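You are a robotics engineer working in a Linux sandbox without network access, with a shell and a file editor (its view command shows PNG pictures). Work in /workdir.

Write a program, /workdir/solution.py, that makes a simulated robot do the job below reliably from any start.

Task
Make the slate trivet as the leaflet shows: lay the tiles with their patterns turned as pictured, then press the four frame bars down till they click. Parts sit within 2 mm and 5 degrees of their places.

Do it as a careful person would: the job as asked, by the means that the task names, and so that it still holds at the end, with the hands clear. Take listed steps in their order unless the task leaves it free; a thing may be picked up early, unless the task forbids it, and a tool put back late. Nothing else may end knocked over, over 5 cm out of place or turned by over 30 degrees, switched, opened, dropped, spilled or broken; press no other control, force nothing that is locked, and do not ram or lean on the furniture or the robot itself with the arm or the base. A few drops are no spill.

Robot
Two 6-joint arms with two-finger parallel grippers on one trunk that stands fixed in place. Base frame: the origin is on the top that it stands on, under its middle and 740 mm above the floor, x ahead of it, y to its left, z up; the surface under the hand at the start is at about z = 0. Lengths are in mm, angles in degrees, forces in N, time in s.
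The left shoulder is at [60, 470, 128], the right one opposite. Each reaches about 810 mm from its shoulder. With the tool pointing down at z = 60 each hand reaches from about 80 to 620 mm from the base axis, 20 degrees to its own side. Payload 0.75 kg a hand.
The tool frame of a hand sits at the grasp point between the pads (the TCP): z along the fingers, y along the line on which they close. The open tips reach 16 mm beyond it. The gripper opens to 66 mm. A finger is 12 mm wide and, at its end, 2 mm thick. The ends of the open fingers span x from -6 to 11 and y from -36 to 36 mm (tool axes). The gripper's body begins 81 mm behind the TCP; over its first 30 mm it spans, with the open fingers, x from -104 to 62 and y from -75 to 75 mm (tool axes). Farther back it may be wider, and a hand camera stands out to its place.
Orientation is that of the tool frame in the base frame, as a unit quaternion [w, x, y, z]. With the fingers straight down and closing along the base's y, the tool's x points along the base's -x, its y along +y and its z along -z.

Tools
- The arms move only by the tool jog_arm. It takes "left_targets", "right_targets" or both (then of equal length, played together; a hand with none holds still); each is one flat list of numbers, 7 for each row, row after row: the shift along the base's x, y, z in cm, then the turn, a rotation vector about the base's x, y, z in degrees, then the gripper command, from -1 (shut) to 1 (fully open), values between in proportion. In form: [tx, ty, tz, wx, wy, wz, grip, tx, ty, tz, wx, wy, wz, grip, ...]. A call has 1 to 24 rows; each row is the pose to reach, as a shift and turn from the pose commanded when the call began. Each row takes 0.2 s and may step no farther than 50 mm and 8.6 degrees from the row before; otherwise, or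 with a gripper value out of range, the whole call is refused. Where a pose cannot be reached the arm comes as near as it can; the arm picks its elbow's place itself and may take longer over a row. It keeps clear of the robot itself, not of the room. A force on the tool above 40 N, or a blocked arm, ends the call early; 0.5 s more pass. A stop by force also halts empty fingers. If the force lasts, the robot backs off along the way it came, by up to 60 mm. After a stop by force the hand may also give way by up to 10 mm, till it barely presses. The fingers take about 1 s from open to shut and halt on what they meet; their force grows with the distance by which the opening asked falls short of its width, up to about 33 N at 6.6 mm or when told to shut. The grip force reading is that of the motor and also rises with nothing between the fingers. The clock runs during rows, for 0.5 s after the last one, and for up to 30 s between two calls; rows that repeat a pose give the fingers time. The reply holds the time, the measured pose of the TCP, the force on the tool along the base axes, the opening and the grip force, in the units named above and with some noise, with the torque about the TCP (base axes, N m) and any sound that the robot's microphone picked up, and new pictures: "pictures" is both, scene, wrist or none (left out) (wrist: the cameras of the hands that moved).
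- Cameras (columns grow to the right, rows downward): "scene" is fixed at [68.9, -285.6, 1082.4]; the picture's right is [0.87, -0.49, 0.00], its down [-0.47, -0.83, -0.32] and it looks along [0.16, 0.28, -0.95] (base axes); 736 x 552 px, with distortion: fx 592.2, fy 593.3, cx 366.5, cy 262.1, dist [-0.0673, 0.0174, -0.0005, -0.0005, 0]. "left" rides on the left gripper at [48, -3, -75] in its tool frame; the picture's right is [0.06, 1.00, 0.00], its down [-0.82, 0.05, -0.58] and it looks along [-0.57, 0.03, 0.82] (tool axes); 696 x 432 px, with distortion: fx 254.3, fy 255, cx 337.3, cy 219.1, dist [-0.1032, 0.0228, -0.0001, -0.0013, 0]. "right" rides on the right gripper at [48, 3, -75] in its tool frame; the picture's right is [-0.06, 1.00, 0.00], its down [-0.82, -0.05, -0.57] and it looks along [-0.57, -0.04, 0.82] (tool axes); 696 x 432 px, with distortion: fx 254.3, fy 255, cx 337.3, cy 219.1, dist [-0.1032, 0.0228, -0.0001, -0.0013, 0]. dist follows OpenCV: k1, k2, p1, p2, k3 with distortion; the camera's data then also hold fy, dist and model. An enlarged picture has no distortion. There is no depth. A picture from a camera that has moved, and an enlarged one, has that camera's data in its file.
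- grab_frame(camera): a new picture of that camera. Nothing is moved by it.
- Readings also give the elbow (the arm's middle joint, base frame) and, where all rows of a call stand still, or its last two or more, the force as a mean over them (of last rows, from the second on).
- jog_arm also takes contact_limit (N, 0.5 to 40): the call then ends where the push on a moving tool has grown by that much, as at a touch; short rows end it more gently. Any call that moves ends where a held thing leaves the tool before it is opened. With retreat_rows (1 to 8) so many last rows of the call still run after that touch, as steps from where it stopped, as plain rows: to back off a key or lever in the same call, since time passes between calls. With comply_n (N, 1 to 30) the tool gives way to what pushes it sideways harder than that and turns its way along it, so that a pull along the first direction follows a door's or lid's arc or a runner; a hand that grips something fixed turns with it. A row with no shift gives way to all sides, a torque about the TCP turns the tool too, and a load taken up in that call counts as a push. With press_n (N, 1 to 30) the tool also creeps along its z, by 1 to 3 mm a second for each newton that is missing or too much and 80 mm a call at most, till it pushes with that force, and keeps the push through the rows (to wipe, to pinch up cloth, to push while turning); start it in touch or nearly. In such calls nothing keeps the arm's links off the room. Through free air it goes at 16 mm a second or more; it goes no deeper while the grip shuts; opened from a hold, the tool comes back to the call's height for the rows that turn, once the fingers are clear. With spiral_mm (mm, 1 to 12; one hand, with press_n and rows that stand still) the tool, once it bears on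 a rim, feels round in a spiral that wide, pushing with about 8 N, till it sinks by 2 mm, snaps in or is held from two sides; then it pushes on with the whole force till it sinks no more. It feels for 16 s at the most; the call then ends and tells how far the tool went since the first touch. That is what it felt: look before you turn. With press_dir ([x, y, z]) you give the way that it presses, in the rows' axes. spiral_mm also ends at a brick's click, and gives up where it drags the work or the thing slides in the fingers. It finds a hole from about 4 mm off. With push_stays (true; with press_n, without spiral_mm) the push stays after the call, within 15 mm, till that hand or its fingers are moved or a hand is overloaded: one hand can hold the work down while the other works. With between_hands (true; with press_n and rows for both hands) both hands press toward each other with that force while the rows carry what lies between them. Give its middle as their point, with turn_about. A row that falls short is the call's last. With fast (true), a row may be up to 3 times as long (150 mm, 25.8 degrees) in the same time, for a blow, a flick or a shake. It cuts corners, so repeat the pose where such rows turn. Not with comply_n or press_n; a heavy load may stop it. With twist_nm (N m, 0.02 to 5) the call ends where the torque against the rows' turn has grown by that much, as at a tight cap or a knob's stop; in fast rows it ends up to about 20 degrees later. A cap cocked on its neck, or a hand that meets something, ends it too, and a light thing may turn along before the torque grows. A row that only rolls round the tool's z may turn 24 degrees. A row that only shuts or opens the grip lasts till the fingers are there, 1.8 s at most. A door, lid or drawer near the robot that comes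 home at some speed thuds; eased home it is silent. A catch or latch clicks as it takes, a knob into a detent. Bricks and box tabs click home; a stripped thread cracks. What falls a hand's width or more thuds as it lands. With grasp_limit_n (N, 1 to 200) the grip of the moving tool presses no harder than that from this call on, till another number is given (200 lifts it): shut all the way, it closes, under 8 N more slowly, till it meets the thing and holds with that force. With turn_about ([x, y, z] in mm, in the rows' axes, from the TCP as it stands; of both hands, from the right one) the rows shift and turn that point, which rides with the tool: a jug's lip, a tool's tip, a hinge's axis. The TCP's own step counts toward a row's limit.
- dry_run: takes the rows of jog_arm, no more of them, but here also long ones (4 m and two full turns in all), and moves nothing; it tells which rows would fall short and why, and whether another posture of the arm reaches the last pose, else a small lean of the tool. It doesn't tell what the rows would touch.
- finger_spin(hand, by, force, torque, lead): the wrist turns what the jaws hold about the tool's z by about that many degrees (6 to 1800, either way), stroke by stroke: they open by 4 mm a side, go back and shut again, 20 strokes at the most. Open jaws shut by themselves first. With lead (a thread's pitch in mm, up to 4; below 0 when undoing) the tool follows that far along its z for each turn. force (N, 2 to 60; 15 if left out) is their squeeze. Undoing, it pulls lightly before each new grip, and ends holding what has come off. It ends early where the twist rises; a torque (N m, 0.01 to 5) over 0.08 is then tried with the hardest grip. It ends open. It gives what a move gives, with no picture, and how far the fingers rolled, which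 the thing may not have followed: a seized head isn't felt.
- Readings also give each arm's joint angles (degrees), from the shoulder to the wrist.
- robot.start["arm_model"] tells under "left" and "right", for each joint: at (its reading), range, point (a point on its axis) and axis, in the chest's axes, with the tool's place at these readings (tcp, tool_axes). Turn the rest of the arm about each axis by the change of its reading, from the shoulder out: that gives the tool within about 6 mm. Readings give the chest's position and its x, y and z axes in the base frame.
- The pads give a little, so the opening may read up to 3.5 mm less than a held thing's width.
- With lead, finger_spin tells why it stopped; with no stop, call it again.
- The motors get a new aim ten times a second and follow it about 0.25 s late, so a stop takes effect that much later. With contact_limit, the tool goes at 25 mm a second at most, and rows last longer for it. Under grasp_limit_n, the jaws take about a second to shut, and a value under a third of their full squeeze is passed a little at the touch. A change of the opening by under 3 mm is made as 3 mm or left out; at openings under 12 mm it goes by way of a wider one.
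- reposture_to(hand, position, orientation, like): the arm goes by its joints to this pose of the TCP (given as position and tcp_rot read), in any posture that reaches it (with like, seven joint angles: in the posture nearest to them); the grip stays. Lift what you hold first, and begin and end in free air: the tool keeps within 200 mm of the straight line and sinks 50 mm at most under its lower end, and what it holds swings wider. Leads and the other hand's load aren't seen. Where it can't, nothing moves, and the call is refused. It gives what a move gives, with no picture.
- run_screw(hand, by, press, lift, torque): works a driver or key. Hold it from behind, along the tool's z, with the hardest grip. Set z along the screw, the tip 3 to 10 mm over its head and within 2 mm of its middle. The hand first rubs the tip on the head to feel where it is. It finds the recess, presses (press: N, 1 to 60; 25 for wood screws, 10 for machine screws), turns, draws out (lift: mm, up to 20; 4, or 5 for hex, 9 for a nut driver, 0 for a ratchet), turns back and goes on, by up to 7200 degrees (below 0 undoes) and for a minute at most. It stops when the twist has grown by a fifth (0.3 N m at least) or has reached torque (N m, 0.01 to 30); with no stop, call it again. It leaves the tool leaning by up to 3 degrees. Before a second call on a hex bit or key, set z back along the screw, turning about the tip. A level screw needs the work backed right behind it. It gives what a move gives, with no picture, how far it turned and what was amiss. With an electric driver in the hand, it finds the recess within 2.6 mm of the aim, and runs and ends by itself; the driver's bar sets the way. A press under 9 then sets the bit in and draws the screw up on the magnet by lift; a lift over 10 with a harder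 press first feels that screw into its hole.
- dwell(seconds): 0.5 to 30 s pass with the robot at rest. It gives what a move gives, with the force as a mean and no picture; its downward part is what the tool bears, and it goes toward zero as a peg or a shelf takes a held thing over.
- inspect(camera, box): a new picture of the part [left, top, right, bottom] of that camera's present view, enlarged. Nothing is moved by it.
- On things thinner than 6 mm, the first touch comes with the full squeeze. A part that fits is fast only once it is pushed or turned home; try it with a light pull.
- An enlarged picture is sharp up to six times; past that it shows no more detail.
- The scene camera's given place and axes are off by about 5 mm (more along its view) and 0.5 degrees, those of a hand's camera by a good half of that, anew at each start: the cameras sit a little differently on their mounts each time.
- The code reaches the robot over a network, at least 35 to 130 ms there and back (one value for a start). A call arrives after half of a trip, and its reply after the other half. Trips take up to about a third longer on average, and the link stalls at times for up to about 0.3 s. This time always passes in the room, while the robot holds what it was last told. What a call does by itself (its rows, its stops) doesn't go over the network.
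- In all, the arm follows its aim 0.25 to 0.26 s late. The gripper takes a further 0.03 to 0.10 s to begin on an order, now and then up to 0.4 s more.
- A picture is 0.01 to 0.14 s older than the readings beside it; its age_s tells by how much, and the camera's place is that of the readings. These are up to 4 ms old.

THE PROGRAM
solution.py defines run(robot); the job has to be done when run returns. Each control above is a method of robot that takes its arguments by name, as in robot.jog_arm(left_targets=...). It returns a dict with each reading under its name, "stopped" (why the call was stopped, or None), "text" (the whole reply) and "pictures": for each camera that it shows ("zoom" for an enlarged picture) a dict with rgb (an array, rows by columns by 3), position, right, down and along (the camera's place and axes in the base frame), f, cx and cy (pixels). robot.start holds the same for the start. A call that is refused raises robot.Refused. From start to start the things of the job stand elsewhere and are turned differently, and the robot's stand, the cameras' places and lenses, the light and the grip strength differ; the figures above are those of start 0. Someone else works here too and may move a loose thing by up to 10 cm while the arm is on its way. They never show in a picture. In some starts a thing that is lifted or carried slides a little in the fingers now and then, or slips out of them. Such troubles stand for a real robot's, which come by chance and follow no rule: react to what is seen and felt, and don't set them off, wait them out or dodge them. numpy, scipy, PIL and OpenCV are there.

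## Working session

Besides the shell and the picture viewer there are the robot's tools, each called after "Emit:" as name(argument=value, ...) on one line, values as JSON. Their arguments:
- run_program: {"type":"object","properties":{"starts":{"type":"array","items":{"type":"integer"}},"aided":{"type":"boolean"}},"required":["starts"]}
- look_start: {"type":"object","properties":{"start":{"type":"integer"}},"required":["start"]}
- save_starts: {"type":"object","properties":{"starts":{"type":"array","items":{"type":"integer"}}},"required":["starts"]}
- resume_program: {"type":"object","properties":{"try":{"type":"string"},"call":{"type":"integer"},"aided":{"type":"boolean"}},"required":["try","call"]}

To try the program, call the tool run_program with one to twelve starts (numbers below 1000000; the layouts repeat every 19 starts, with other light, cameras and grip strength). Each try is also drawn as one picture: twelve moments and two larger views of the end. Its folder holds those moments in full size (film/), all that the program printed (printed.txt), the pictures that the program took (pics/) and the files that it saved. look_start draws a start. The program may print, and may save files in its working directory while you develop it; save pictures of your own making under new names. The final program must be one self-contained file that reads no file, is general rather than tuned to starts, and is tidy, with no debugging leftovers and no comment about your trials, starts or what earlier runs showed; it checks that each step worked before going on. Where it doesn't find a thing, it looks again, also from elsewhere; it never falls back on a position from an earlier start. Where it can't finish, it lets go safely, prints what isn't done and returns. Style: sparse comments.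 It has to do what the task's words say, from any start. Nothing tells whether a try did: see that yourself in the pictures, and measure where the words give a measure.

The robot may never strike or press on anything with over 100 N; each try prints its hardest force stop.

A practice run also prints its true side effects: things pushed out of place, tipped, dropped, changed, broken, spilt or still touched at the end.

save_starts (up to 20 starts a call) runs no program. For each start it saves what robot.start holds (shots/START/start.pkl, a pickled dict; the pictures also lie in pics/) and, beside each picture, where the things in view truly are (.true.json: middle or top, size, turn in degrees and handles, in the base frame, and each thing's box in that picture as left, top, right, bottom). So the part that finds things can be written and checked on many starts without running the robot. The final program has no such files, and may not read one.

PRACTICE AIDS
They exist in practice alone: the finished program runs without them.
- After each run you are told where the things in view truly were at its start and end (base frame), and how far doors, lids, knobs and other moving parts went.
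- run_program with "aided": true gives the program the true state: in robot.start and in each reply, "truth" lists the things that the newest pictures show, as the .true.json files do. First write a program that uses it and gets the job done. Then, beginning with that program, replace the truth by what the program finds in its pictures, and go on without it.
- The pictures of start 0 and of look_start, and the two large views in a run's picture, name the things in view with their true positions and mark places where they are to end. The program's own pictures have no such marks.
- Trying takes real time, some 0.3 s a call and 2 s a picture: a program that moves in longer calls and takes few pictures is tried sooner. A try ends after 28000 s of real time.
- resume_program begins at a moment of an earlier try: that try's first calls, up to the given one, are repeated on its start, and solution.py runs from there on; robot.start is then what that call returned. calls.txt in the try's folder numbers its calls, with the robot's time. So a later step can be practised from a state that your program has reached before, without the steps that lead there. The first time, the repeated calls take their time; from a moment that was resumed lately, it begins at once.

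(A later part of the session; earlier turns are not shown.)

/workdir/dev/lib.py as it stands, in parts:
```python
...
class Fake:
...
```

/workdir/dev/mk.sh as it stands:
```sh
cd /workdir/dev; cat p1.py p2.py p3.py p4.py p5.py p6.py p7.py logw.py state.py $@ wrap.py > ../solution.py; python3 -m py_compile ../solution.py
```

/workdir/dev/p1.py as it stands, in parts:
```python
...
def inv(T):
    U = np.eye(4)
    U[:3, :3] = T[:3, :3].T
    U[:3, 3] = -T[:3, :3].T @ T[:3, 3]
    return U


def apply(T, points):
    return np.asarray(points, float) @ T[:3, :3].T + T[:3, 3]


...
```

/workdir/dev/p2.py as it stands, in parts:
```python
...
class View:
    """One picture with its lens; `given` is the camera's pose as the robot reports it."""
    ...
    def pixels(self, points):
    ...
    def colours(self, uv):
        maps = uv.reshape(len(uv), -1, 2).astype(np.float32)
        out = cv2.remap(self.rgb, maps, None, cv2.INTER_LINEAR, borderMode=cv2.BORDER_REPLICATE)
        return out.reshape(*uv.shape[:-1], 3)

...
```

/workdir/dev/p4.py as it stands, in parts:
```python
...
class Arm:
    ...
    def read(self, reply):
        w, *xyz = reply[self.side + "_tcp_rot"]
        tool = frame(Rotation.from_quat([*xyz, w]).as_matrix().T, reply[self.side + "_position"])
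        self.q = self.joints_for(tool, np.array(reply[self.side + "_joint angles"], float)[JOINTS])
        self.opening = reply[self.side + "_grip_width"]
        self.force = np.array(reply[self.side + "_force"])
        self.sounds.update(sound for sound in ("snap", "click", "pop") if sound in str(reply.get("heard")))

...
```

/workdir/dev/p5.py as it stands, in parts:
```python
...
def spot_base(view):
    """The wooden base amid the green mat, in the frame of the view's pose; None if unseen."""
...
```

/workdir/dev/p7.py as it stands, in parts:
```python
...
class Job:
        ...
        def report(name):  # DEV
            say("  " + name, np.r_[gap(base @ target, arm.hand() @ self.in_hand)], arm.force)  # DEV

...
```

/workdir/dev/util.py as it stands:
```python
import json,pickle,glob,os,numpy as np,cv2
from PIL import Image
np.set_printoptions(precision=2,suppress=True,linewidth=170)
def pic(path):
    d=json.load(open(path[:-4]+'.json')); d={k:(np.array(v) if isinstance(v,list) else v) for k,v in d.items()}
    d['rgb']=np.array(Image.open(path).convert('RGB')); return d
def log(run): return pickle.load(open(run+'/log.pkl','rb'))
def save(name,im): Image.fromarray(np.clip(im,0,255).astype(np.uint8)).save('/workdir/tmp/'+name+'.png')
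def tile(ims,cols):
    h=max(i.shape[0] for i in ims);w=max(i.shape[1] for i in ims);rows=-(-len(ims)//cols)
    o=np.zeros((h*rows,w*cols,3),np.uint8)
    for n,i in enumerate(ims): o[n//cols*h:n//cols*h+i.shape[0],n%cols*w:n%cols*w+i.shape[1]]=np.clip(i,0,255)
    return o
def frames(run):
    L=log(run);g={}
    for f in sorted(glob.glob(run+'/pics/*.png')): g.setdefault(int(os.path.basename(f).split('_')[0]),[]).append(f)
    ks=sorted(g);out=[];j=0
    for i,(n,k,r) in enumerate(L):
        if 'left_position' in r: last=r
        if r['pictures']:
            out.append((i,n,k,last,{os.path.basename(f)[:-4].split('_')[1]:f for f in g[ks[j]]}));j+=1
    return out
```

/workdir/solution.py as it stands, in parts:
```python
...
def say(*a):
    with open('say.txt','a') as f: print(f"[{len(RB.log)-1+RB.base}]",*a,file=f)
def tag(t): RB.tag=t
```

```bash
cd /workdir/dev; sed -n 400,760p p7.py; cat logw.py wrap.py state.py pl.py x2.py
```

```text
    def aim_held(self, arm, box):
        """Measures the held part and the base in one picture; gives the base as the arm sees it."""
        view = arm.look(box)
        self.check_hold(arm, view)
        base = self.sight_base(arm, view)
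        return np.eye(4) if base is None else base

    def let_go(self, arm, spare, aside=np.zeros(3)):
        """Opens the fingers a little and lifts them clear."""
        part, T = self.held, arm.hand()
        part.T = T @ self.in_hand
        self.held, arm.grip = None, part.width(self.in_hand) + spare
        arm.follow([arm.goal(shifted(*aside) @ T)] * 3)
        arm.go(shifted(*(aside + 14 * T[:3, 2])) @ T, 6, step=5)

    def put_down(self, arm, target):
        """Sets the held part on the mat; a bar that is not the right way up rolls on by a quarter turn."""
        tag("down")  # DEV
        part, roll, T = self.held, self.held.roll(), target @ inv(self.in_hand)
        self.travel(arm, shifted(z=28) @ T)
        arm.go(shifted(z=6) @ T, 2, step=8)
        arm.push(shifted(z=-2) @ T, steps=5)
        arm.relax()
        say("  down", roll, np.r_[gap(T, arm.hand())], arm.force)  # DEV
        self.let_go(arm, 3 if roll else 9)
        part.T = pose(Z * heading(part.T), (*part.T[:2, 3], MAT_TOP)) @ pose(X * (roll - 90 * np.sign(roll)))
        part.T = resting(part)

    def drag(self, arm, spot, turn, shift, way, opening):
        """Sets the fingertips on a spot of a part and slides it, on past the goal along the way."""
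        tag("nudge")  # DEV
        T = self.pose_over(arm, spot, QUARTERS)
        arm.grip = opening
        self.travel(arm, shifted(z=20) @ T)
        arm.go(shifted(z=9) @ T, 3)
        arm.push(shifted(z=-2) @ T, -3 * Z, 5)
        say("  touch", np.r_[gap(T, arm.hand())], arm.force, shift, way)  # DEV
        goal = about(spot, turn * Z, shift * (X + Y)) @ arm.hand()
        for force in (1, 3, 5):
            arm.push(shifted(*(2 * way - 3 * Z)) @ goal, force * way - 3 * Z, 3 + int(length(shift) / 4))
            say("  drag", np.r_[gap(goal, arm.hand())], arm.force)  # DEV
            if gap(goal, arm.hand())[1] @ way > 0.8:
                break
        arm.relax()
        arm.go(shifted(z=14) @ arm.hand(), 6, step=5)

    def disturb(self, place):
        """Marks the tiles round a place, where the fingers have worked, to be checked again."""
        for other in self.places[:12]:
            if other.part and place.distance(other.part) < 5.3:
                other.checked = False

    # ------------------------------------------------------------ tiles

    def lay_tile(self, arm, place, target):
        """Sets the tile's leading corner into the pocket and slides it home against the ribs."""
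        tag("lay")  # DEV
        part, base, inward = self.held, np.eye(4), np.zeros(3)
        for axis in (X, Y):
            ahead, behind = self.neighbours(place, axis), self.neighbours(place, -axis)
            if not (ahead and behind):
                inward += axis * (ahead - behind or -np.sign(target[:3, 3] @ axis) or 1)
        tilted = about(target[:3, 3] - Z * TILE[2] / 2, 2.5 * np.cross(Z, inward)) @ target

        def hand_at(shift):
            return base @ shifted(*shift) @ tilted @ inv(self.in_hand)

        def off():
            return gap(base @ target, arm.hand() @ self.in_hand)[1]

        def report(name):  # DEV
            say("  " + name, np.r_[gap(base @ target, arm.hand() @ self.in_hand)], arm.force)  # DEV

        self.travel(arm, hand_at(30 * Z - 2.5 * inward))
        base = self.aim_held(arm, CLOSE)
        arm.go(hand_at(16 * Z - 2.5 * inward), 2, step=8)
        base = self.aim_held(arm, CLOSE)
        arm.go(hand_at(8 * Z - 2.2 * inward), (1.2, 1.2, 2), step=4)
        say("  inward", inward); report("above")  # DEV
        for depth in (1, 4, 7):
            arm.push(hand_at(-depth * Z - 2.2 * inward), steps=5)
            report("down")  # DEV
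            if off()[2] < 3.8:
                break
        down = -(depth + 1) * Z
        arm.push(hand_at(down + 2 * inward))
        report("slid")  # DEV
        outward = unit(target[:3, 3] - arm.shoulder())
        for short, axis in itertools.product((0.3, 1.0), sorted((X, Y), key=lambda axis: abs(axis @ outward))):
            way = axis * (inward @ axis)
            for force in (2, 4, 6):
                if off() @ way > -short:
                    break
                arm.push(hand_at(off() * (X + Y - axis) + way + down), force * way)
                report(f"slid {way[:2]} {force}")  # DEV
        arm.relax()
        report("relaxed")  # DEV
        jaws = arm.hand()[:3, 1]
        self.let_go(arm, 5, -1.5 * jaws * (jaws @ inward))
        part.T = target

    def seated(self, arm, part, place):
        """Measures a tile on the base from two sides, and tells whether it lies flat in its pocket."""
        tag("check")  # DEV
        arm.grip, top = OPEN, CORNERS[1::2] * TILE
        yaws, normal, right = QUARTERS, 0, 0
        for _ in range(2):
            T = self.pose_over(arm, apply(part.T, Z * 10), yaws)
            self.travel(arm, shifted(z=30) @ T, 8)
            view = self.base_view(arm, arm.look(CLOSE))
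            if not self.confirm(view, part, (2.5, 2.5, 2, 2, 2, 1.5)):
                raise Trouble("a laid tile is not to be seen")
            rays = unit(apply(part.T, top) - view.pose[:3, 3])
            across = np.eye(3) - rays[:, :, None] * rays[:, None]
            normal, right = normal + across, right + across @ view.pose[:3, 3]
            yaws = [yaw for yaw in yaws if abs(wrap(yaw - heading(T))) > 45]
        corners = np.linalg.solve(normal, right[..., None])[..., 0]
        u, v = unit(top[:, :2].T @ corners)
        part.T = frame([u, v, np.cross(u, v)], corners.mean(0)) @ shifted(z=-TILE[2] / 2)
        turn, shift = gap(place.nearest(part.T), part.T)
        heights = apply(part.T, top)[:, 2] - TILE[2]
        say("SEAT", part.kind, place.T[:2, 3], turn, shift, heights)  # DEV
        if np.ptp(heights) > 1.9 or heights.mean() > 1.3 or abs(shift[:2]).max() > 1.5 or abs(turn[2]) > 3:
            return False
        part.T = shifted(*np.clip(shift, -0.8, 0.8) * (X + Y)) @ place.nearest(part.T) @ pose(Z * turn[2])
        return True

    def seat_tile(self, arm, part, place):
        """Slides the tile until it drops into its pocket; False if that is to be judged among its neighbours."""
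        for tried in range(5):
            if self.seated(arm, part, place):
                return True
            turn, shift = gap(part.T, place.nearest(part.T))
            if not place.has_about(part):
                break
            if tried > 1 and abs(shift[:2]).max() < 1 and any(not other.part for other in self.places[:12] if other is not place):
                part.T = place.nearest(part.T)
                return False
            downhill = part.T[:3, 2] / np.sin(np.radians(3.6))
            self.disturb(place)
            self.drag(arm, apply(part.T, Z * TILE[2] / 2), turn, shift, unit((shift + downhill) * (X + Y)), 16)
            part.T = place.nearest(part.T)
        raise Trouble("a tile does not settle in its pocket")

    # ------------------------------------------------------------ bars

    def lay_bar(self, arm, place, target):
        """Tips the bar, threads the hole between the fingers on to its peg, and lowers the other end."""
        tag("lay")  # DEV
        part, span = self.held, 2 * HOLES[place.kind]
        hole = np.sign(inv(self.in_hand)[0, 3]) * X * span / 2 - Z * part.size[2] / 2
        peg, base = apply(target, hole), np.eye(4)
        tipped = np.degrees(10 / span) * unit(np.cross(Z, peg - target[:3, 3]))

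        def hand_at(shift, turn=tipped):
            return base @ about(peg, turn, shift) @ target @ inv(self.in_hand)

        def off():
            return apply(inv(base) @ arm.hand() @ self.in_hand, hole) - peg

        self.travel(arm, hand_at(36 * Z))
        self.check_hold(arm, arm.look(WIDE))
        for _ in range(4):
            arm.go(hand_at(25 * Z), 3, step=8)
            base = self.aim_held(arm, WIDE)
            arm.push(hand_at(20 * Z))
            for height in (16.5, 13.5, 13):
                if height > 13 or length(off()[:2]) > 1:
                    arm.ease(hand_at(height * Z))
            say("  over", off(), arm.force, apply(self.in_hand, hole))  # DEV
            arm.feel()
            self.check_hold(arm, arm.look(WIDE))
            say("  threaded", off(), arm.force)  # DEV
            if off()[2] < 9 and length(off()[:2]) < 5:
                break
            arm.go(shifted(z=22 - off()[2]) @ arm.hand(), 6, step=5)
        else:
            raise Trouble("a bar does not go on to its peg")
        at, swings = off() * (X + Y) + 4 * Z, np.degrees(2.2 / span) * np.array([0, 0, 1, 1, -1, -1, 1, 1, -1, -1, 0])
        arm.follow([arm.goal(hand_at(at, share * tipped + swing * Z))
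                    for share, swing in zip(np.linspace(0.75, 0, len(swings)), swings)], touching=True)
        say("  level", np.r_[gap(base @ target, arm.hand() @ self.in_hand)], arm.force)  # DEV
        arm.relax()
        jaws = arm.hand()[:3, 1]
        self.let_go(arm, 5, jaws * np.sign(jaws @ target[:3, 3]))
        part.T = shifted(z=3) @ target

    def hole_errors(self, arm, part, place):
        """Looks how far each hole of a bar on the base is from being home on its peg."""
        tag("check")  # DEV
        now = heading(arm.hand())
        yaws = sorted(heading(place.T) + QUARTERS[1::2], key=lambda yaw: abs(wrap(yaw - now)))
        view = self.base_view(arm, self.look_over(arm, place.T[:2, 3], 85, yaws + [now]))
        if not self.confirm(view, part, (3, 2, 1, 2, 2, 4)):
            raise Trouble("a laid bar is not to be seen")
        holes = np.array([X, -X]) * HOLES[part.kind]
        say("PEGS", part.kind, (apply(part.T, holes) - apply(place.nearest(part.T), holes)).ravel())  # DEV
        return apply(part.T, holes) - apply(place.nearest(part.T), holes)

    def press_bar(self, arm, place, along):
        """Presses on the bar with the shut fingers, harder each time; tells whether it clicked."""
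        tag("press")  # DEV
        T = self.pose_over(arm, apply(place.T, (along, 0, SIZES[place.kind][2] / 2)), QUARTERS)
        arm.grip = 0
        self.travel(arm, shifted(z=22) @ T)
        arm.go(shifted(z=10) @ T, 2)
        arm.sounds["snap"] = arm.sounds["click"] = 0
        for force in (2, 6, 10, 13, 16, 19, 22, 25):
            arm.push(T, -Z * force)
            clicked = arm.sounds["snap"] + arm.sounds["click"] > 0
            say("  press", force, np.r_[gap(T, arm.hand())], arm.force, clicked)  # DEV
            if clicked and force > 2 or length(arm.force) > 30 or length(gap(T, arm.hand())[1][:2]) > 6:
                break
        arm.relax()
        arm.go(shifted(z=22) @ T, 8)
        return clicked

    def seat_bar(self, arm, part, place):
        """Slides an end that rests on its peg into line, then presses the bar home; tells whether it clicked."""
        spots, clicked = [0.0, 0.8, -0.8, 0.0], False
        for _ in range(9):
            off = self.hole_errors(arm, part, place)
            threaded = (off[:, 2] < 6.5) & (length(off[:, :2]) < 2.5)
            if not (threaded.any() and place.has_about(part)):
                break
            if not threaded.all():
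                end = threaded.argmin()
                spot = apply(part.T, ((1 - 2 * end) * (HOLES[part.kind] - 10), 0, part.size[2] / 2))
                self.drag(arm, spot, 0, -off[end], unit(-off[end] * (X + Y)), 0)
                part.T = shifted(z=4) @ place.nearest(part.T)
            elif spots and not clicked:
                clicked = self.press_bar(arm, place, spots.pop(0) * HOLES[part.kind])
            else:
                part.T = place.nearest(part.T)
                return clicked
        raise Trouble("a bar is not on its pegs")

    # ------------------------------------------------------------ the whole

    def settle(self, arm, part, place):
        """Sees a part that lies at its place right home."""
        self.busy, part.nudged = part, True
        part.place = place.part = None
        place.checked = (self.seat_bar if part.kind in HOLES else self.seat_tile)(arm, part, place)
        part.place, place.part = place, part

    def step(self, kind):
        """Brings one part of this kind nearer to its place."""
        loose = [part for part in self.parts if part.kind == kind and not part.place]
        if not loose:
            return self.search(kind)
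        for part, place in itertools.product(loose, self.places):
            if not place.part and place.has_about(part) and not (part.nudged and self.choose([part])):
                return self.settle(self.nearest_arm(place.T), part, place)
        astray = [part for part in loose if (abs(part.T[:2, 3]) < BASE / 2).all()]
        plan = astray and self.choose(astray) or self.choose(loose)
        if plan is None:
            self.survey()
            raise Trouble(f"no {kind} piece can be reached")
        say("TAKE", kind, plan.arm.side, round(plan.cost, 1), plan.part.T[:3, 3], round(lean(plan.part.T)), "grasp", turn_of(plan.grasp), plan.grasp[:3, 3], plan.opening, "to", plan.target[:3, 3], bool(plan.place))  # DEV
        self.busy = plan.part
        if not self.pick(plan):
            self.setbacks[kind] += 0.3
        elif plan.place is None:
            self.setbacks[kind] += 0.3
            self.put_down(plan.arm, plan.target)
        else:
            self.disturb(plan.place)
            (self.lay_bar if kind in HOLES else self.lay_tile)(plan.arm, plan.place, plan.target)
            self.settle(plan.arm, plan.part, plan.place)

    def search(self, kind):
        self.setbacks[kind] += 1.5
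        self.survey()
        if all(part.place for part in self.parts if part.kind == kind):
            self.busy = True
            earlier = [part for part in self.parts if not part.place]
            self.parts += filter(None, [self.look_around(self.active, kind, np.zeros(2))])
            self.recall(earlier)

    def free_hand(self):
        """Gets the working hand empty and up, putting down on the mat what it still holds."""
        tag("recover")  # DEV
        arm, part = self.active, self.held
        arm.relax()
        if part and arm.opening > arm.grip + 3:
            grasp = inv(self.in_hand)
            targets = [setting_down(part, spot @ pose(Z * turn), grasp)
                       for spot in self.free_spots(part) for turn in (0, 180)]
            for target in sorted(targets, key=lambda T: length(np.r_[gap(T @ grasp, arm.hand())])):
                plan = Plan(strain(arm, target @ grasp), part, arm, grasp, 0, None, target)
                if plan.cost < 10 and self.room_to_set(plan) and self.passable(plan, arm.q):
                    return self.put_down(arm, target)
        if part:
            part.T, self.held = arm.hand() @ self.in_hand, None
        if arm.hand()[2, 3] < 30:
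            arm.set_grip(arm.opening + 5)
            arm.go(shifted(z=32 - arm.hand()[2, 3]) @ arm.hand(), 8, step=8)

    def recover(self):
        """Frees the hand after a mishap and looks where the part has got to."""
        if self.active:
            self.free_hand()
            if self.busy in self.parts and not self.busy.place:
                self.find_again(self.active, self.busy)

    def attempt(self, action, *arguments):
        try:
            action(*arguments)
            return True
        except (Trouble, self.robot.Refused) as trouble:
            print(f"Setback: {trouble}.")
            say("TROUBLE", trouble)  # DEV
            return False

    def next_action(self):
        """The tiles, a look at those that may have been disturbed, the bars, and such a look again."""
        if sum(arm.sounds.pop("pop", 0) for arm in self.arms):  # a bar has sprung loose
            for place in self.places[12:]:
                if place.part:
                    place.part.place = place.part = None
        kinds = [place.kind for place in self.places if not place.part and self.setbacks[place.kind] < PATIENCE]
        tiles = [kind for kind in kinds if kind not in HOLES]
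        astray = [part for part in self.parts if not part.place and part.kind in kinds]
        doubtful = [place for place in self.places[:12] if place.part and not place.checked
                    and all(place.distance(part) > 15 for part in astray)]
        if doubtful and not tiles and not (kinds and any(place.part for place in self.places[12:])):
            hand = (self.active or self.arms[0]).hand()
            place = min(doubtful, key=lambda place: length(gap(place.T, hand)[1]))
            return place.kind, self.settle, self.nearest_arm(place.T), place.part, place
        if kinds:
            kind = min(tiles or kinds, key=lambda kind: self.setbacks[kind] > PATIENCE / 2)
            return kind, self.step, kind
        return None

    def work(self):
        if self.attempt(self.set_up):
            self.attempt(self.survey)
            for kind, *action in itertools.islice(iter(self.next_action, None), 200):
                self.busy = None
                if not self.attempt(*action):
                    self.setbacks[kind] += 1
                    any(self.attempt(self.recover) for _ in range(3))
        self.attempt(self.park)
        for place in self.places:
            if not (place.part and place.checked):
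                name = f"{place.kind} {'bar' if place.kind in HOLES else 'tile'}"
                print(f"Not done: the {name} at {place.T[:2, 3]} is not known to be home.")
        say("END")  # DEV


def run(robot):
    Job(robot).work()
import pickle
class Log:
    def __init__(s,robot):
        s.r=robot; s.start=robot.start; s.Refused=robot.Refused; s.log=[('start',{},s.strip(robot.start))]; s.last=robot.start; s.notes=[]; s.job=None; s.states={}; s.base=0
    def strip(s,r):
        d={k:v for k,v in r.items() if k!='pictures'}
        d['pictures']={c:{k:v for k,v in p.items() if k!='rgb'} for c,p in (r.get('pictures') or {}).items()}
        return d
    def snap(s):
        if s.job:
            st=get_state(s.job);st['rest']={k:v for k,v in st['rest'].items() if k not in('set_up','survey')}
            s.states[len(s.log)-1+s.base]=st
    def __getattr__(s,n):
        f=getattr(s.r,n)
        def g(**k):
            s.snap()
            r=f(**k); s.log.append((n,k,s.strip(r)))
            if 'left_position' in r: s.last=r
            return r
        return g
    def save(s):
        s.snap()
        for n in('log','notes','states'): pickle.dump(getattr(s,n),open(n+'.pkl','wb'))

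np.set_printoptions(precision=2,suppress=True,linewidth=170)
_look=Arm.look
def _look2(self,*a,**k):
    v=_look(self,*a,**k);rb=self.robot;v.index=len(rb.log)-1
    rb.notes.append(dict(index=v.index,side=self.side,pose=v.pose.copy(),eye=self.eye.copy(),opening=self.opening,q=v.q,tag=getattr(rb,'tag',None) if 'tag' in rb.__dict__ else None,placed=self.placed()))
    return v
Arm.look=_look2
def run(robot):
    global RB
    RB=rb=Log(robot)
    try:
        if 'RESUME' in globals():
            import base64
            rb.base=RESUME_CALL
            rb.job=j=set_state(pickle.loads(base64.b64decode(RESUME)),rb)
            if 'experiment' in globals(): experiment(j)
            else:
                j.set_up=lambda:None
                first=[1];sv=j.survey
                def survey(*a,**k):
                    if first: first.pop()
                    else: sv(*a,**k)
                j.survey=survey
                j.work()
        else:
            rb.job=j=Job(rb)
            if 'experiment' in globals(): experiment(j)
            else: j.work()
    finally: rb.save()
def say(*a):
    with open('say.txt','a') as f: print(f"[{len(RB.log)-1+RB.base}]",*a,file=f)
def tag(t): RB.tag=t
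import pickle,copy
def get_state(j):
    ix=lambda L,x: next((i for i,y in enumerate(L) if y is x),None)
    return copy.deepcopy(dict(arms=[{k:v for k,v in a.__dict__.items() if k not in('robot','strains')} for a in j.arms],
      parts=[dict({k:v for k,v in p.__dict__.items() if k not in("place","size")},place=ix(j.places,p.place)) for p in j.parts],
      checked=[p.checked for p in j.places],active=ix(j.arms,j.active),held=ix(j.parts,j.held),in_hand=j.in_hand,
      rest={k:v for k,v in j.__dict__.items() if k not in('robot','arms','parts','places','active','held','in_hand','set_up','survey','busy','lost')}))
def set_state(s,robot,fresh=None):
    j=Job.__new__(Job);j.robot=robot;j.places=leaflet();j.lost=[];j.arms=[];j.parts=[]
    for d in s['arms']:
        a=Arm.__new__(Arm);a.__dict__.update(d);a.robot=robot;a.strains={};a.__dict__.setdefault('sounds',Counter());a.rest=shifted(270,a.sign*430,220);j.arms.append(a)
    for d in s['parts']:
        p=Part(d['kind'],d['T']);p.__dict__.update({k:v for k,v in d.items() if k!='size'})
        if d['place'] is not None: p.place=j.places[d['place']];p.place.part=p
        j.parts.append(p)
    for p,c in zip(j.places,s.get('checked',[False]*16)): p.checked=c
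    j.active=None if s['active'] is None else j.arms[s['active']]
    j.held=None if s['held'] is None else j.parts[s['held']];j.in_hand=s['in_hand'];j.busy,j.failed,j.surveys,j.setbacks,j.clicks=None,[],0,Counter(),0;j.__dict__.update(s['rest'])
    return j
from lib import *
import time,sys
BASES={i:spot_base(View(Fake(i).start['pictures']['scene']))[:3,3] for i in range(19)}
def job(i):
    j=Job(Fake(i));b=BASES[i];b=np.array([round((b[0]-281)/50)*50+281,round(b[1]/50)*50,22.])
    for a in j.arms: a.stand=shifted(*-b)
    for t in truth(i):
        k=NAMES[t['name']];c=t['centre']-b;yaw=t['yaw']+90*(k=='short');T=pose(Z*yaw,c)
        if t['tilt']==90: T=T@pose(X*90);T=T if T[:3,2]@off_the_mat(c[:2])>0 else T@pose(X*180)
        elif t['tilt']:
            o=np.r_[c[:2]-np.clip(c[:2],MAT[0]+20,MAT[1]-20),0];h=unit(np.cross(Z,o))
            if k in HOLES:
                al=T[:3,0];ac=T[:3,1];p=min(t['tilt'],abs(np.degrees(np.arcsin((t['centre'][2]-6)/SIZES[k][0]*2))))
                h=unit(ac*np.sign(ac@h)*p+al*np.sign(al@h)*np.sqrt(max(t['tilt']**2-p*p,0)))
            T=about(c,h*t['tilt'])@T
        j.parts.append(Part(k,T))
    return j,b
if __name__=='__main__':
  for i in map(int,sys.argv[1:]):
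    j,b=job(i);t0=time.time();out=[]
    for kind in SIZES:
        for _ in range(7):
            loose=[p for p in j.parts if p.kind==kind and not p.place]
            if not loose: break
            try: cost,part,arm,grasp,op,place,target=j.choose(loose)
            except TypeError as e: out.append(f'FAIL({kind} {[(p.T[:3,3].round(),round(lean(p.T))) for p in loose]})');break
            j.active=arm
            if place: part.place,place.part,part.T=place,part,target
            else: part.T=pose(Z*heading(target),(*target[:2,3],MAT_TOP+part.size[2]/2))
            out.append(f"{kind[:2]}{arm.side[0].upper()}{cost:.0f}"+(f"/{lean(target@grasp):.0f}" if lean(target@grasp)>1 else '')+('' if place else '*')+('n' if op<part.width(inv(grasp))+8 else ''))
    print(i,b[:2],f'{time.time()-t0:.0f}s',' '.join(out),flush=True)

PATIENCE=20
_like=likeness;_init=Part.__init__
def likeness(face,top):
    if not isinstance(top,dict): return _like(face,top)
    l=_like(face,top.setdefault('real',face));say('  like',round(l,2))
    if l<0.9: top['flipped']=True
    return min(l,0.79) if l<0.9 else l if top.get('flipped') else 0.0
def _init2(self,kind,T,score=0.0):
    _init(self,kind,T,score)
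    if kind in HOLES: self.top={}
Part.__init__=_init2
```

```bash
cd /workdir/dev; (python3 pl.py 0 1 2 3 4 5 6 7 8 9 > /workdir/tmp/plA.txt 2>&1 &) ; python3 pl.py 10 11 12 13 14 15 16 17 18 > /workdir/tmp/plB.txt 2>&1; sleep 20; cat /workdir/tmp/plA.txt /workdir/tmp/plB.txt; cat lib.py; ls /workdir /workdir/shots
```

```text
0 [381.   0.] 44s suL1 suR2 ruR1 ruL2/10 ruL4 ruR9/10 grR1 grL2/10 coL4 coR4 coL5 coR6 shR1 shL2 loL1 loL3
1 [281.   0.] 49s suL1 suR2 ruR1 ruR2 ruL5 ruL4/10 grL1 grR1 coR4 coL4 coL4 coR6/10 shR0 shL2 loL1 loL1
2 [331.  50.] 51s suL1 suR3/10 ruR1 ruL1 ruL4 ruR6/10 grR1 grL2/10 coL4 coL4 coR4 coR4 shR1 shL2 loL1 loL2/10
3 [331. -50.] 55s suR1 suL2/10 ruL1 ruR2/10 ruL5/10 ruR17/30* ruR4 grL1 grR2 coR3 coL4 coL4 coR5 shR1 shL1 loL1 loR2
4 [331.   0.] 51s suL1 suR2 ruR0 ruL1 ruR5/10 ruR5 grR0 grL1 coL4 coR4 coR5 coL5 shL1 shR1 loR1 loL2
5 [331. -50.] 57s suL2/10 suR15/30* suR1 ruR1 ruL1 ruL5/10 ruR5 grR1 grL1 coL4 coL4 coR4 coR4 shR1 shL2 loL1 loR2
6 [381.  50.] 70s suL2 suR6/20 ruR1/10 ruL2/10 ruL5/10 ruR8/20 grR1 grL1 coL4 coL4 coR4 coR5/10 shL2 shR7/47* shR0 loL2 loR15/47*n loL2
7 [381. 100.] 69s suL2 suR16/30* suL1 ruL1 ruL1 ruR7/10 ruR16* ruL10/20 grL1 grR2/10 coL4 coL4 coR5 coR8/20 shR1 shL2 loL1 loL1
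8 [381.   0.] 43s suL2 suR2 ruL1 ruL2/10 ruR5 ruR5/10 grR1 grL1 coL4 coL4 coR4 coR4 shR1 shL1 loL1 loR4/10
10 [381.   0.] 51s suL1 suR4 ruR1 ruL2/10 ruL4 ruR6/10 grR1 grL2 coL4 coR4 coR4 coL5 shL1 shR1 loR1 loR2/10
11 [381.   0.] 61s suL2 suR2/10 ruR1 ruR2/10 ruL5 ruL21/30* ruL5/10 grL1 grR2 coR3 coL4 coL4 coR5 shR1 shL2 loL1 loL2/10
12 [331.  50.] 82s suL1 suR2/10 ruR1 ruL1 ruL4 ruR18/30* ruR5/10 grR1 grL2 coL4 coL4 coR5 coR5 shR1 shL7/47* shL1 loL1 loR7/47* loL2
13 [281.  50.] 68s suL1 suR3/10 ruR1 ruR2/10 ruL4 ruL7/10 grR1 grL3/10 coL4 coL4 coR5 coR5/10 shR1 shL2 loL1 loL23/20*n loL1
14 [281.   0.] 53s suL1 suR2 ruR1 ruL1 ruL4 ruR6/10 grR1 grL2/10 coL4 coR4 coR4 coL5 shL1 shR2 loR1 loR1
15 [331.   0.] 52s suL1 suR2 ruR0 ruR1 ruR5 ruL5 grL1 grR1 coR4 coL4 coL4 coR5 shR1 shL1 loL1 loR2
16 [381.   0.] 56s suL2 suR10/20 ruR1 ruL2/10 ruL4 ruR6/10 grL1 grR2 coR3 coR4 coL4 coL8/10 shL1 shR1 loL1 loR8/47* loR2
17 [331.  50.] 44s suL1 suR3/10 ruR1 ruL2 ruL5/10 ruR6/10 grR0 grL1 coL4 coL4 coR5 coR10/20 shR1 shL1 loL1 loL1
18 [381.  50.] 45s suL1 suR3/10 ruL1 ruL1 ruR5/10 ruR8/20 grR1 grL2/10 coL4 coR4 coL5 coR7/10 shR1 shL2 loL1 loL1
from util import *
for f in ('p1','p2','p3','p4','p5','p6','p7','state'):
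    if os.path.exists(f'/workdir/dev/{f}.py'): exec(compile(open(f'/workdir/dev/{f}.py').read(),f+'.py','exec'))
def show(v,f,rgb=None):
    a=np.clip(v.rgb,0,255).astype(np.uint8).copy() if rgb is None else rgb
    if not hasattr(f,'dbg'): return a
    pieces,near=f.dbg[0],f.dbg[6]
    for uv,n in zip(v.pixels(apply(f.T,pieces[:,:3])),near):
        cv2.circle(a,(int(uv[0]*16),int(uv[1]*16)),20,(0,0,255) if n>.15 else (255,0,0),-1,cv2.LINE_AA,4)
    return a
class Fake:
    def __init__(s,i): s.start=pickle.load(open(f'/workdir/shots/{i}/start.pkl','rb'))
def truth(i):
    t={}
    for f in glob.glob(f'/workdir/shots/{i%19}/pics/*.true.json'):
        for a in json.load(open(f))['things']: t[(a['name'],tuple(a['centre']))]=a
    return list(t.values())
def views(run,want=None):
    run=run if os.path.isdir(run) else glob.glob(f'/workdir/runs/{int(run):03d}_*')[0]
    F={f[0]:f for f in frames(run)};out=[]
    for n in pickle.load(open(run+'/notes.pkl','rb')):
        if not isinstance(n,dict) or 'index' not in n: continue
        tag=n['tag'][0] if isinstance(n['tag'],tuple) else n['tag']
        if want and tag not in want: continue
        f=F[n['index']];v=View(pic(list(f[4].values())[0]));v.pose=n['pose'];v.q=n['q'];v.n=n;v.file=list(f[4].values())[0]
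        for g in finger_shapes(n['opening']): v.cover(apply(inv(n['eye']),g),0.012*v.focal[0])
        out.append(v)
    return out
def half(a,k=2): return cv2.resize(np.clip(a,0,255).astype(np.uint8),None,fx=1/k,fy=1/k,interpolation=cv2.INTER_AREA)
NAMES={'corner tile':'corner','rust tile':'rust','gray tile':'gray','half sun tile':'sun','long frame bar':'long','short frame bar':'short'}
def say(*a): print(*a)
def tag(t): pass
/workdir:
__pycache__
dev
pics
runs
shots
solution.py
start0
tmp

/workdir/shots:
0
1
10
11
12
13
14
15
16
17
18
2
3
4
5
6
7
8
9
```

```bash
cd /workdir/dev; cat /workdir/tmp/plA.txt | tail -1; cat > final.sh <<'EOF'
cd /workdir/dev
cat p1.py p2.py p3.py p4.py p5.py p6.py p7.py | grep -v '# DEV' | python3 -c "
import sys,re
s=sys.stdin.read()
s=re.sub(r'\n{4,}','\n\n\n',s)
s=re.sub(r'\n{3,}(?=    )','\n\n',s)
open('/workdir/solution.py','w').write(s)
"
python3 -m py_compile ../solution.py; wc ../solution.py
grep -n "say(\|tag(\|dbg\|report(\|open(\|pickle\|truth" ../solution.py
python3 -m pyflakes ../solution.py 2>&1 | head
EOF
sh final.sh; awk 'length>120' ../solution.py | wc -l; awk 'length>120 {print FILENAME": "FNR": "length}' ../solution.py
```

```text
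9 [381.  50.] 44s suL1 suR9/10 ruL1 ruL1 ruR5/10 ruR8/20 grR1 grL2/10 coL4 coR4 coL5 coR6/10 shR1 shL2 loL1 loL2/10
 1723 10898 83494 ../solution.py
python3.13: No module named pyflakes
6
../solution.py: 178: 122
../solution.py: 731: 122
../solution.py: 1158: 122
../solution.py: 1160: 122
../solution.py: 1314: 126
../solution.py: 1518: 130
```

View /workdir/start0/pics/000_scene.png

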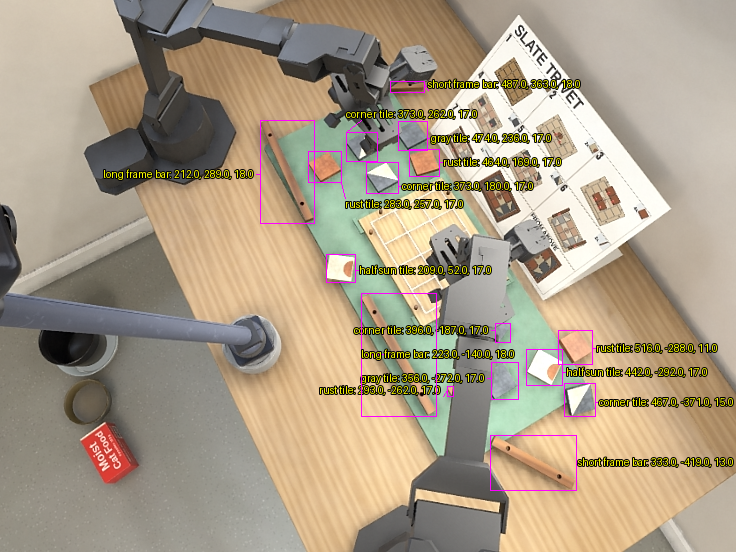

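```bash
cd /workdir/dev; cat util.py; cat > lf.py <<'EOF'
from lib import *
out=[]
for i in range(19):
    p=Fake(i).start['pictures']['scene'];v=View(p);v.rgb=p['rgb'].astype(np.float32)
    b=spot_base(View(p))
    s,y=np.meshgrid(np.arange(330,0,-1.2),np.arange(230,-230,-1.2),indexing='ij')
    P=np.stack([135+s*0.5,y,-22+s*0.866],-1)
    uv=v.pixels(apply(inv(v.pose)@b,P))
    out.append(np.clip(v.colours(uv),0,255).astype(np.uint8))
out.append(out[0]*0)
im=np.vstack([np.hstack(out[k:k+4]) for k in range(0,20,4)])
cv2.imwrite('/workdir/tmp/leaf.png',im[...,::-1])
EOF
python3 lf.py
```

```text
import json,pickle,glob,os,numpy as np,cv2
from PIL import Image
np.set_printoptions(precision=2,suppress=True,linewidth=170)
def pic(path):
    d=json.load(open(path[:-4]+'.json')); d={k:(np.array(v) if isinstance(v,list) else v) for k,v in d.items()}
    d['rgb']=np.array(Image.open(path).convert('RGB')); return d
def log(run): return pickle.load(open(run+'/log.pkl','rb'))
def save(name,im): Image.fromarray(np.clip(im,0,255).astype(np.uint8)).save('/workdir/tmp/'+name+'.png')
def tile(ims,cols):
    h=max(i.shape[0] for i in ims);w=max(i.shape[1] for i in ims);rows=-(-len(ims)//cols)
    o=np.zeros((h*rows,w*cols,3),np.uint8)
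    for n,i in enumerate(ims): o[n//cols*h:n//cols*h+i.shape[0],n%cols*w:n%cols*w+i.shape[1]]=np.clip(i,0,255)
    return o
def frames(run):
    L=log(run);g={}
    for f in sorted(glob.glob(run+'/pics/*.png')): g.setdefault(int(os.path.basename(f).split('_')[0]),[]).append(f)
    ks=sorted(g);out=[];j=0
    for i,(n,k,r) in enumerate(L):
        if 'left_position' in r: last=r
        if r['pictures']:
            out.append((i,n,k,last,{os.path.basename(f)[:-4].split('_')[1]:f for f in g[ks[j]]}));j+=1
    return out
```

View /workdir/tmp/leaf.png

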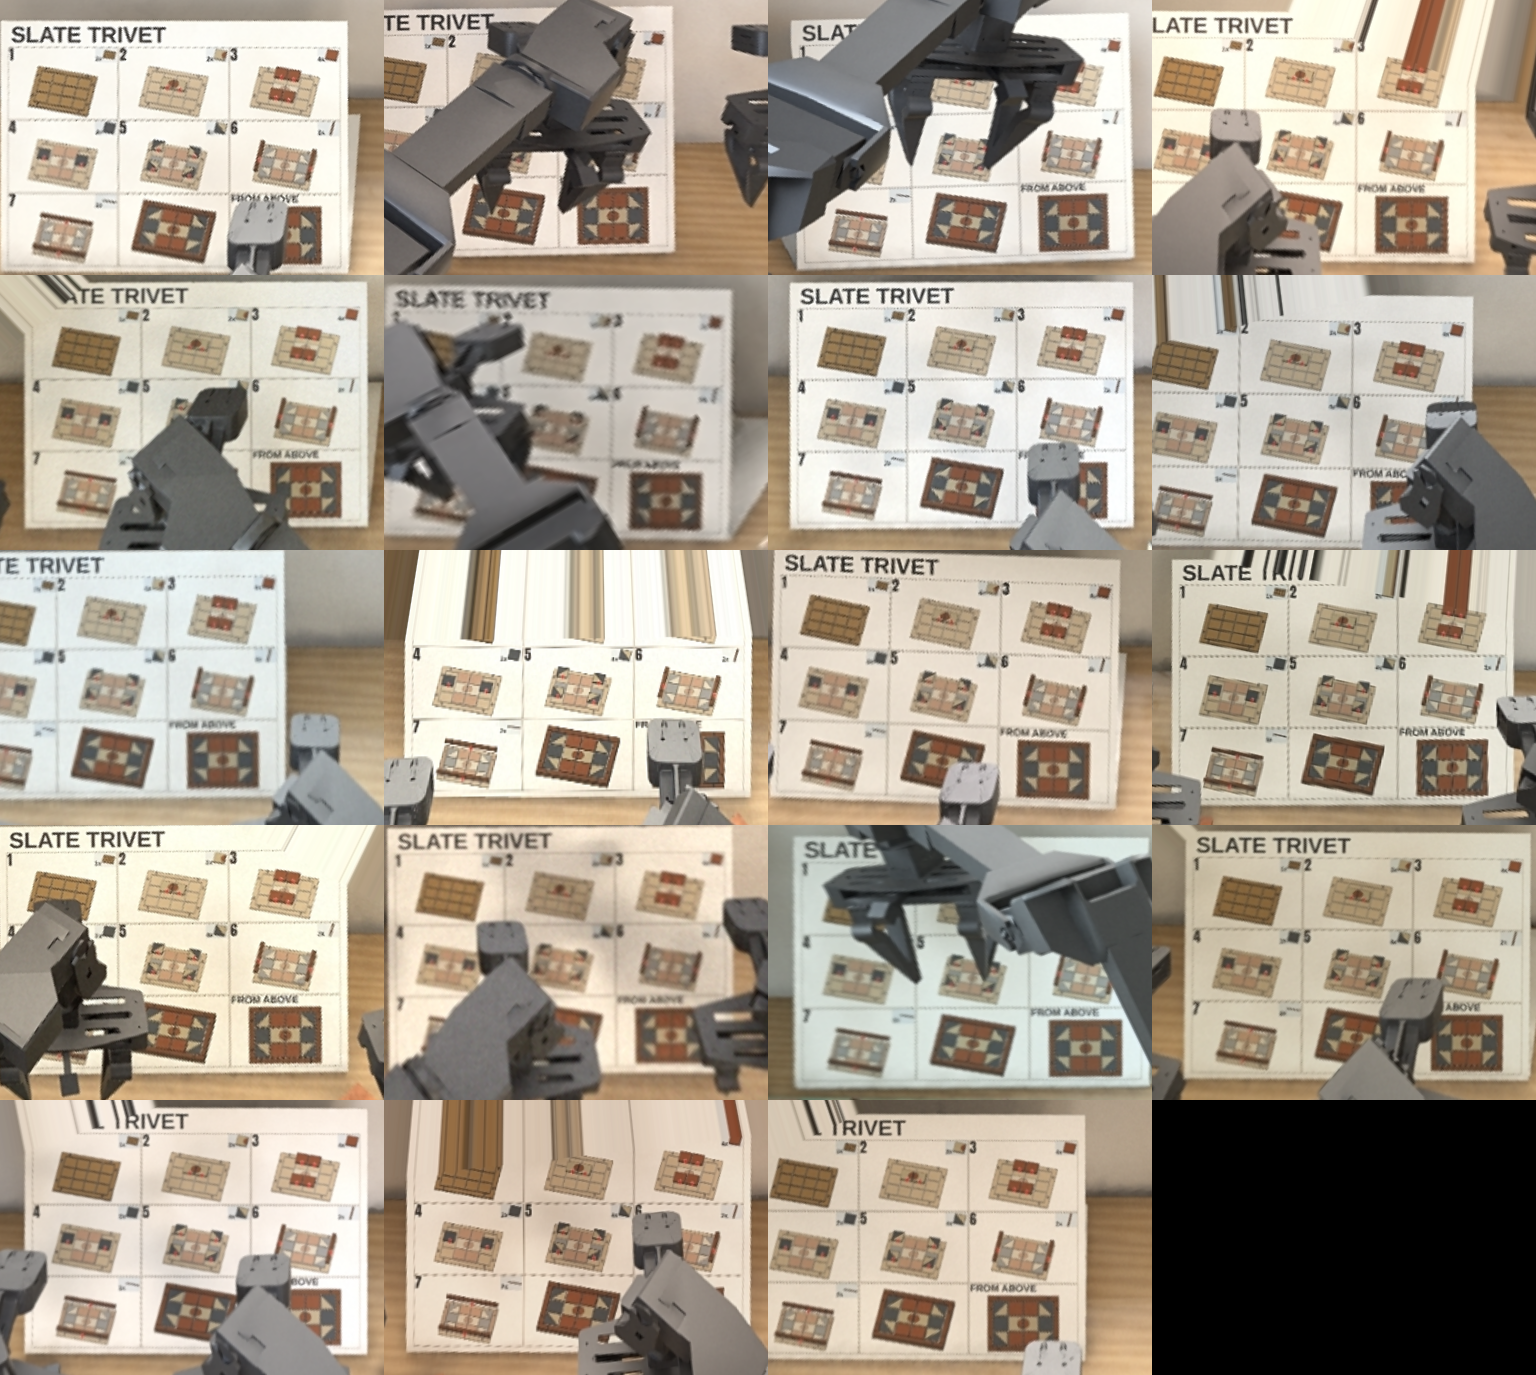

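```bash
cd /workdir/dev; sh mk.sh
```

```text
(no output)
```

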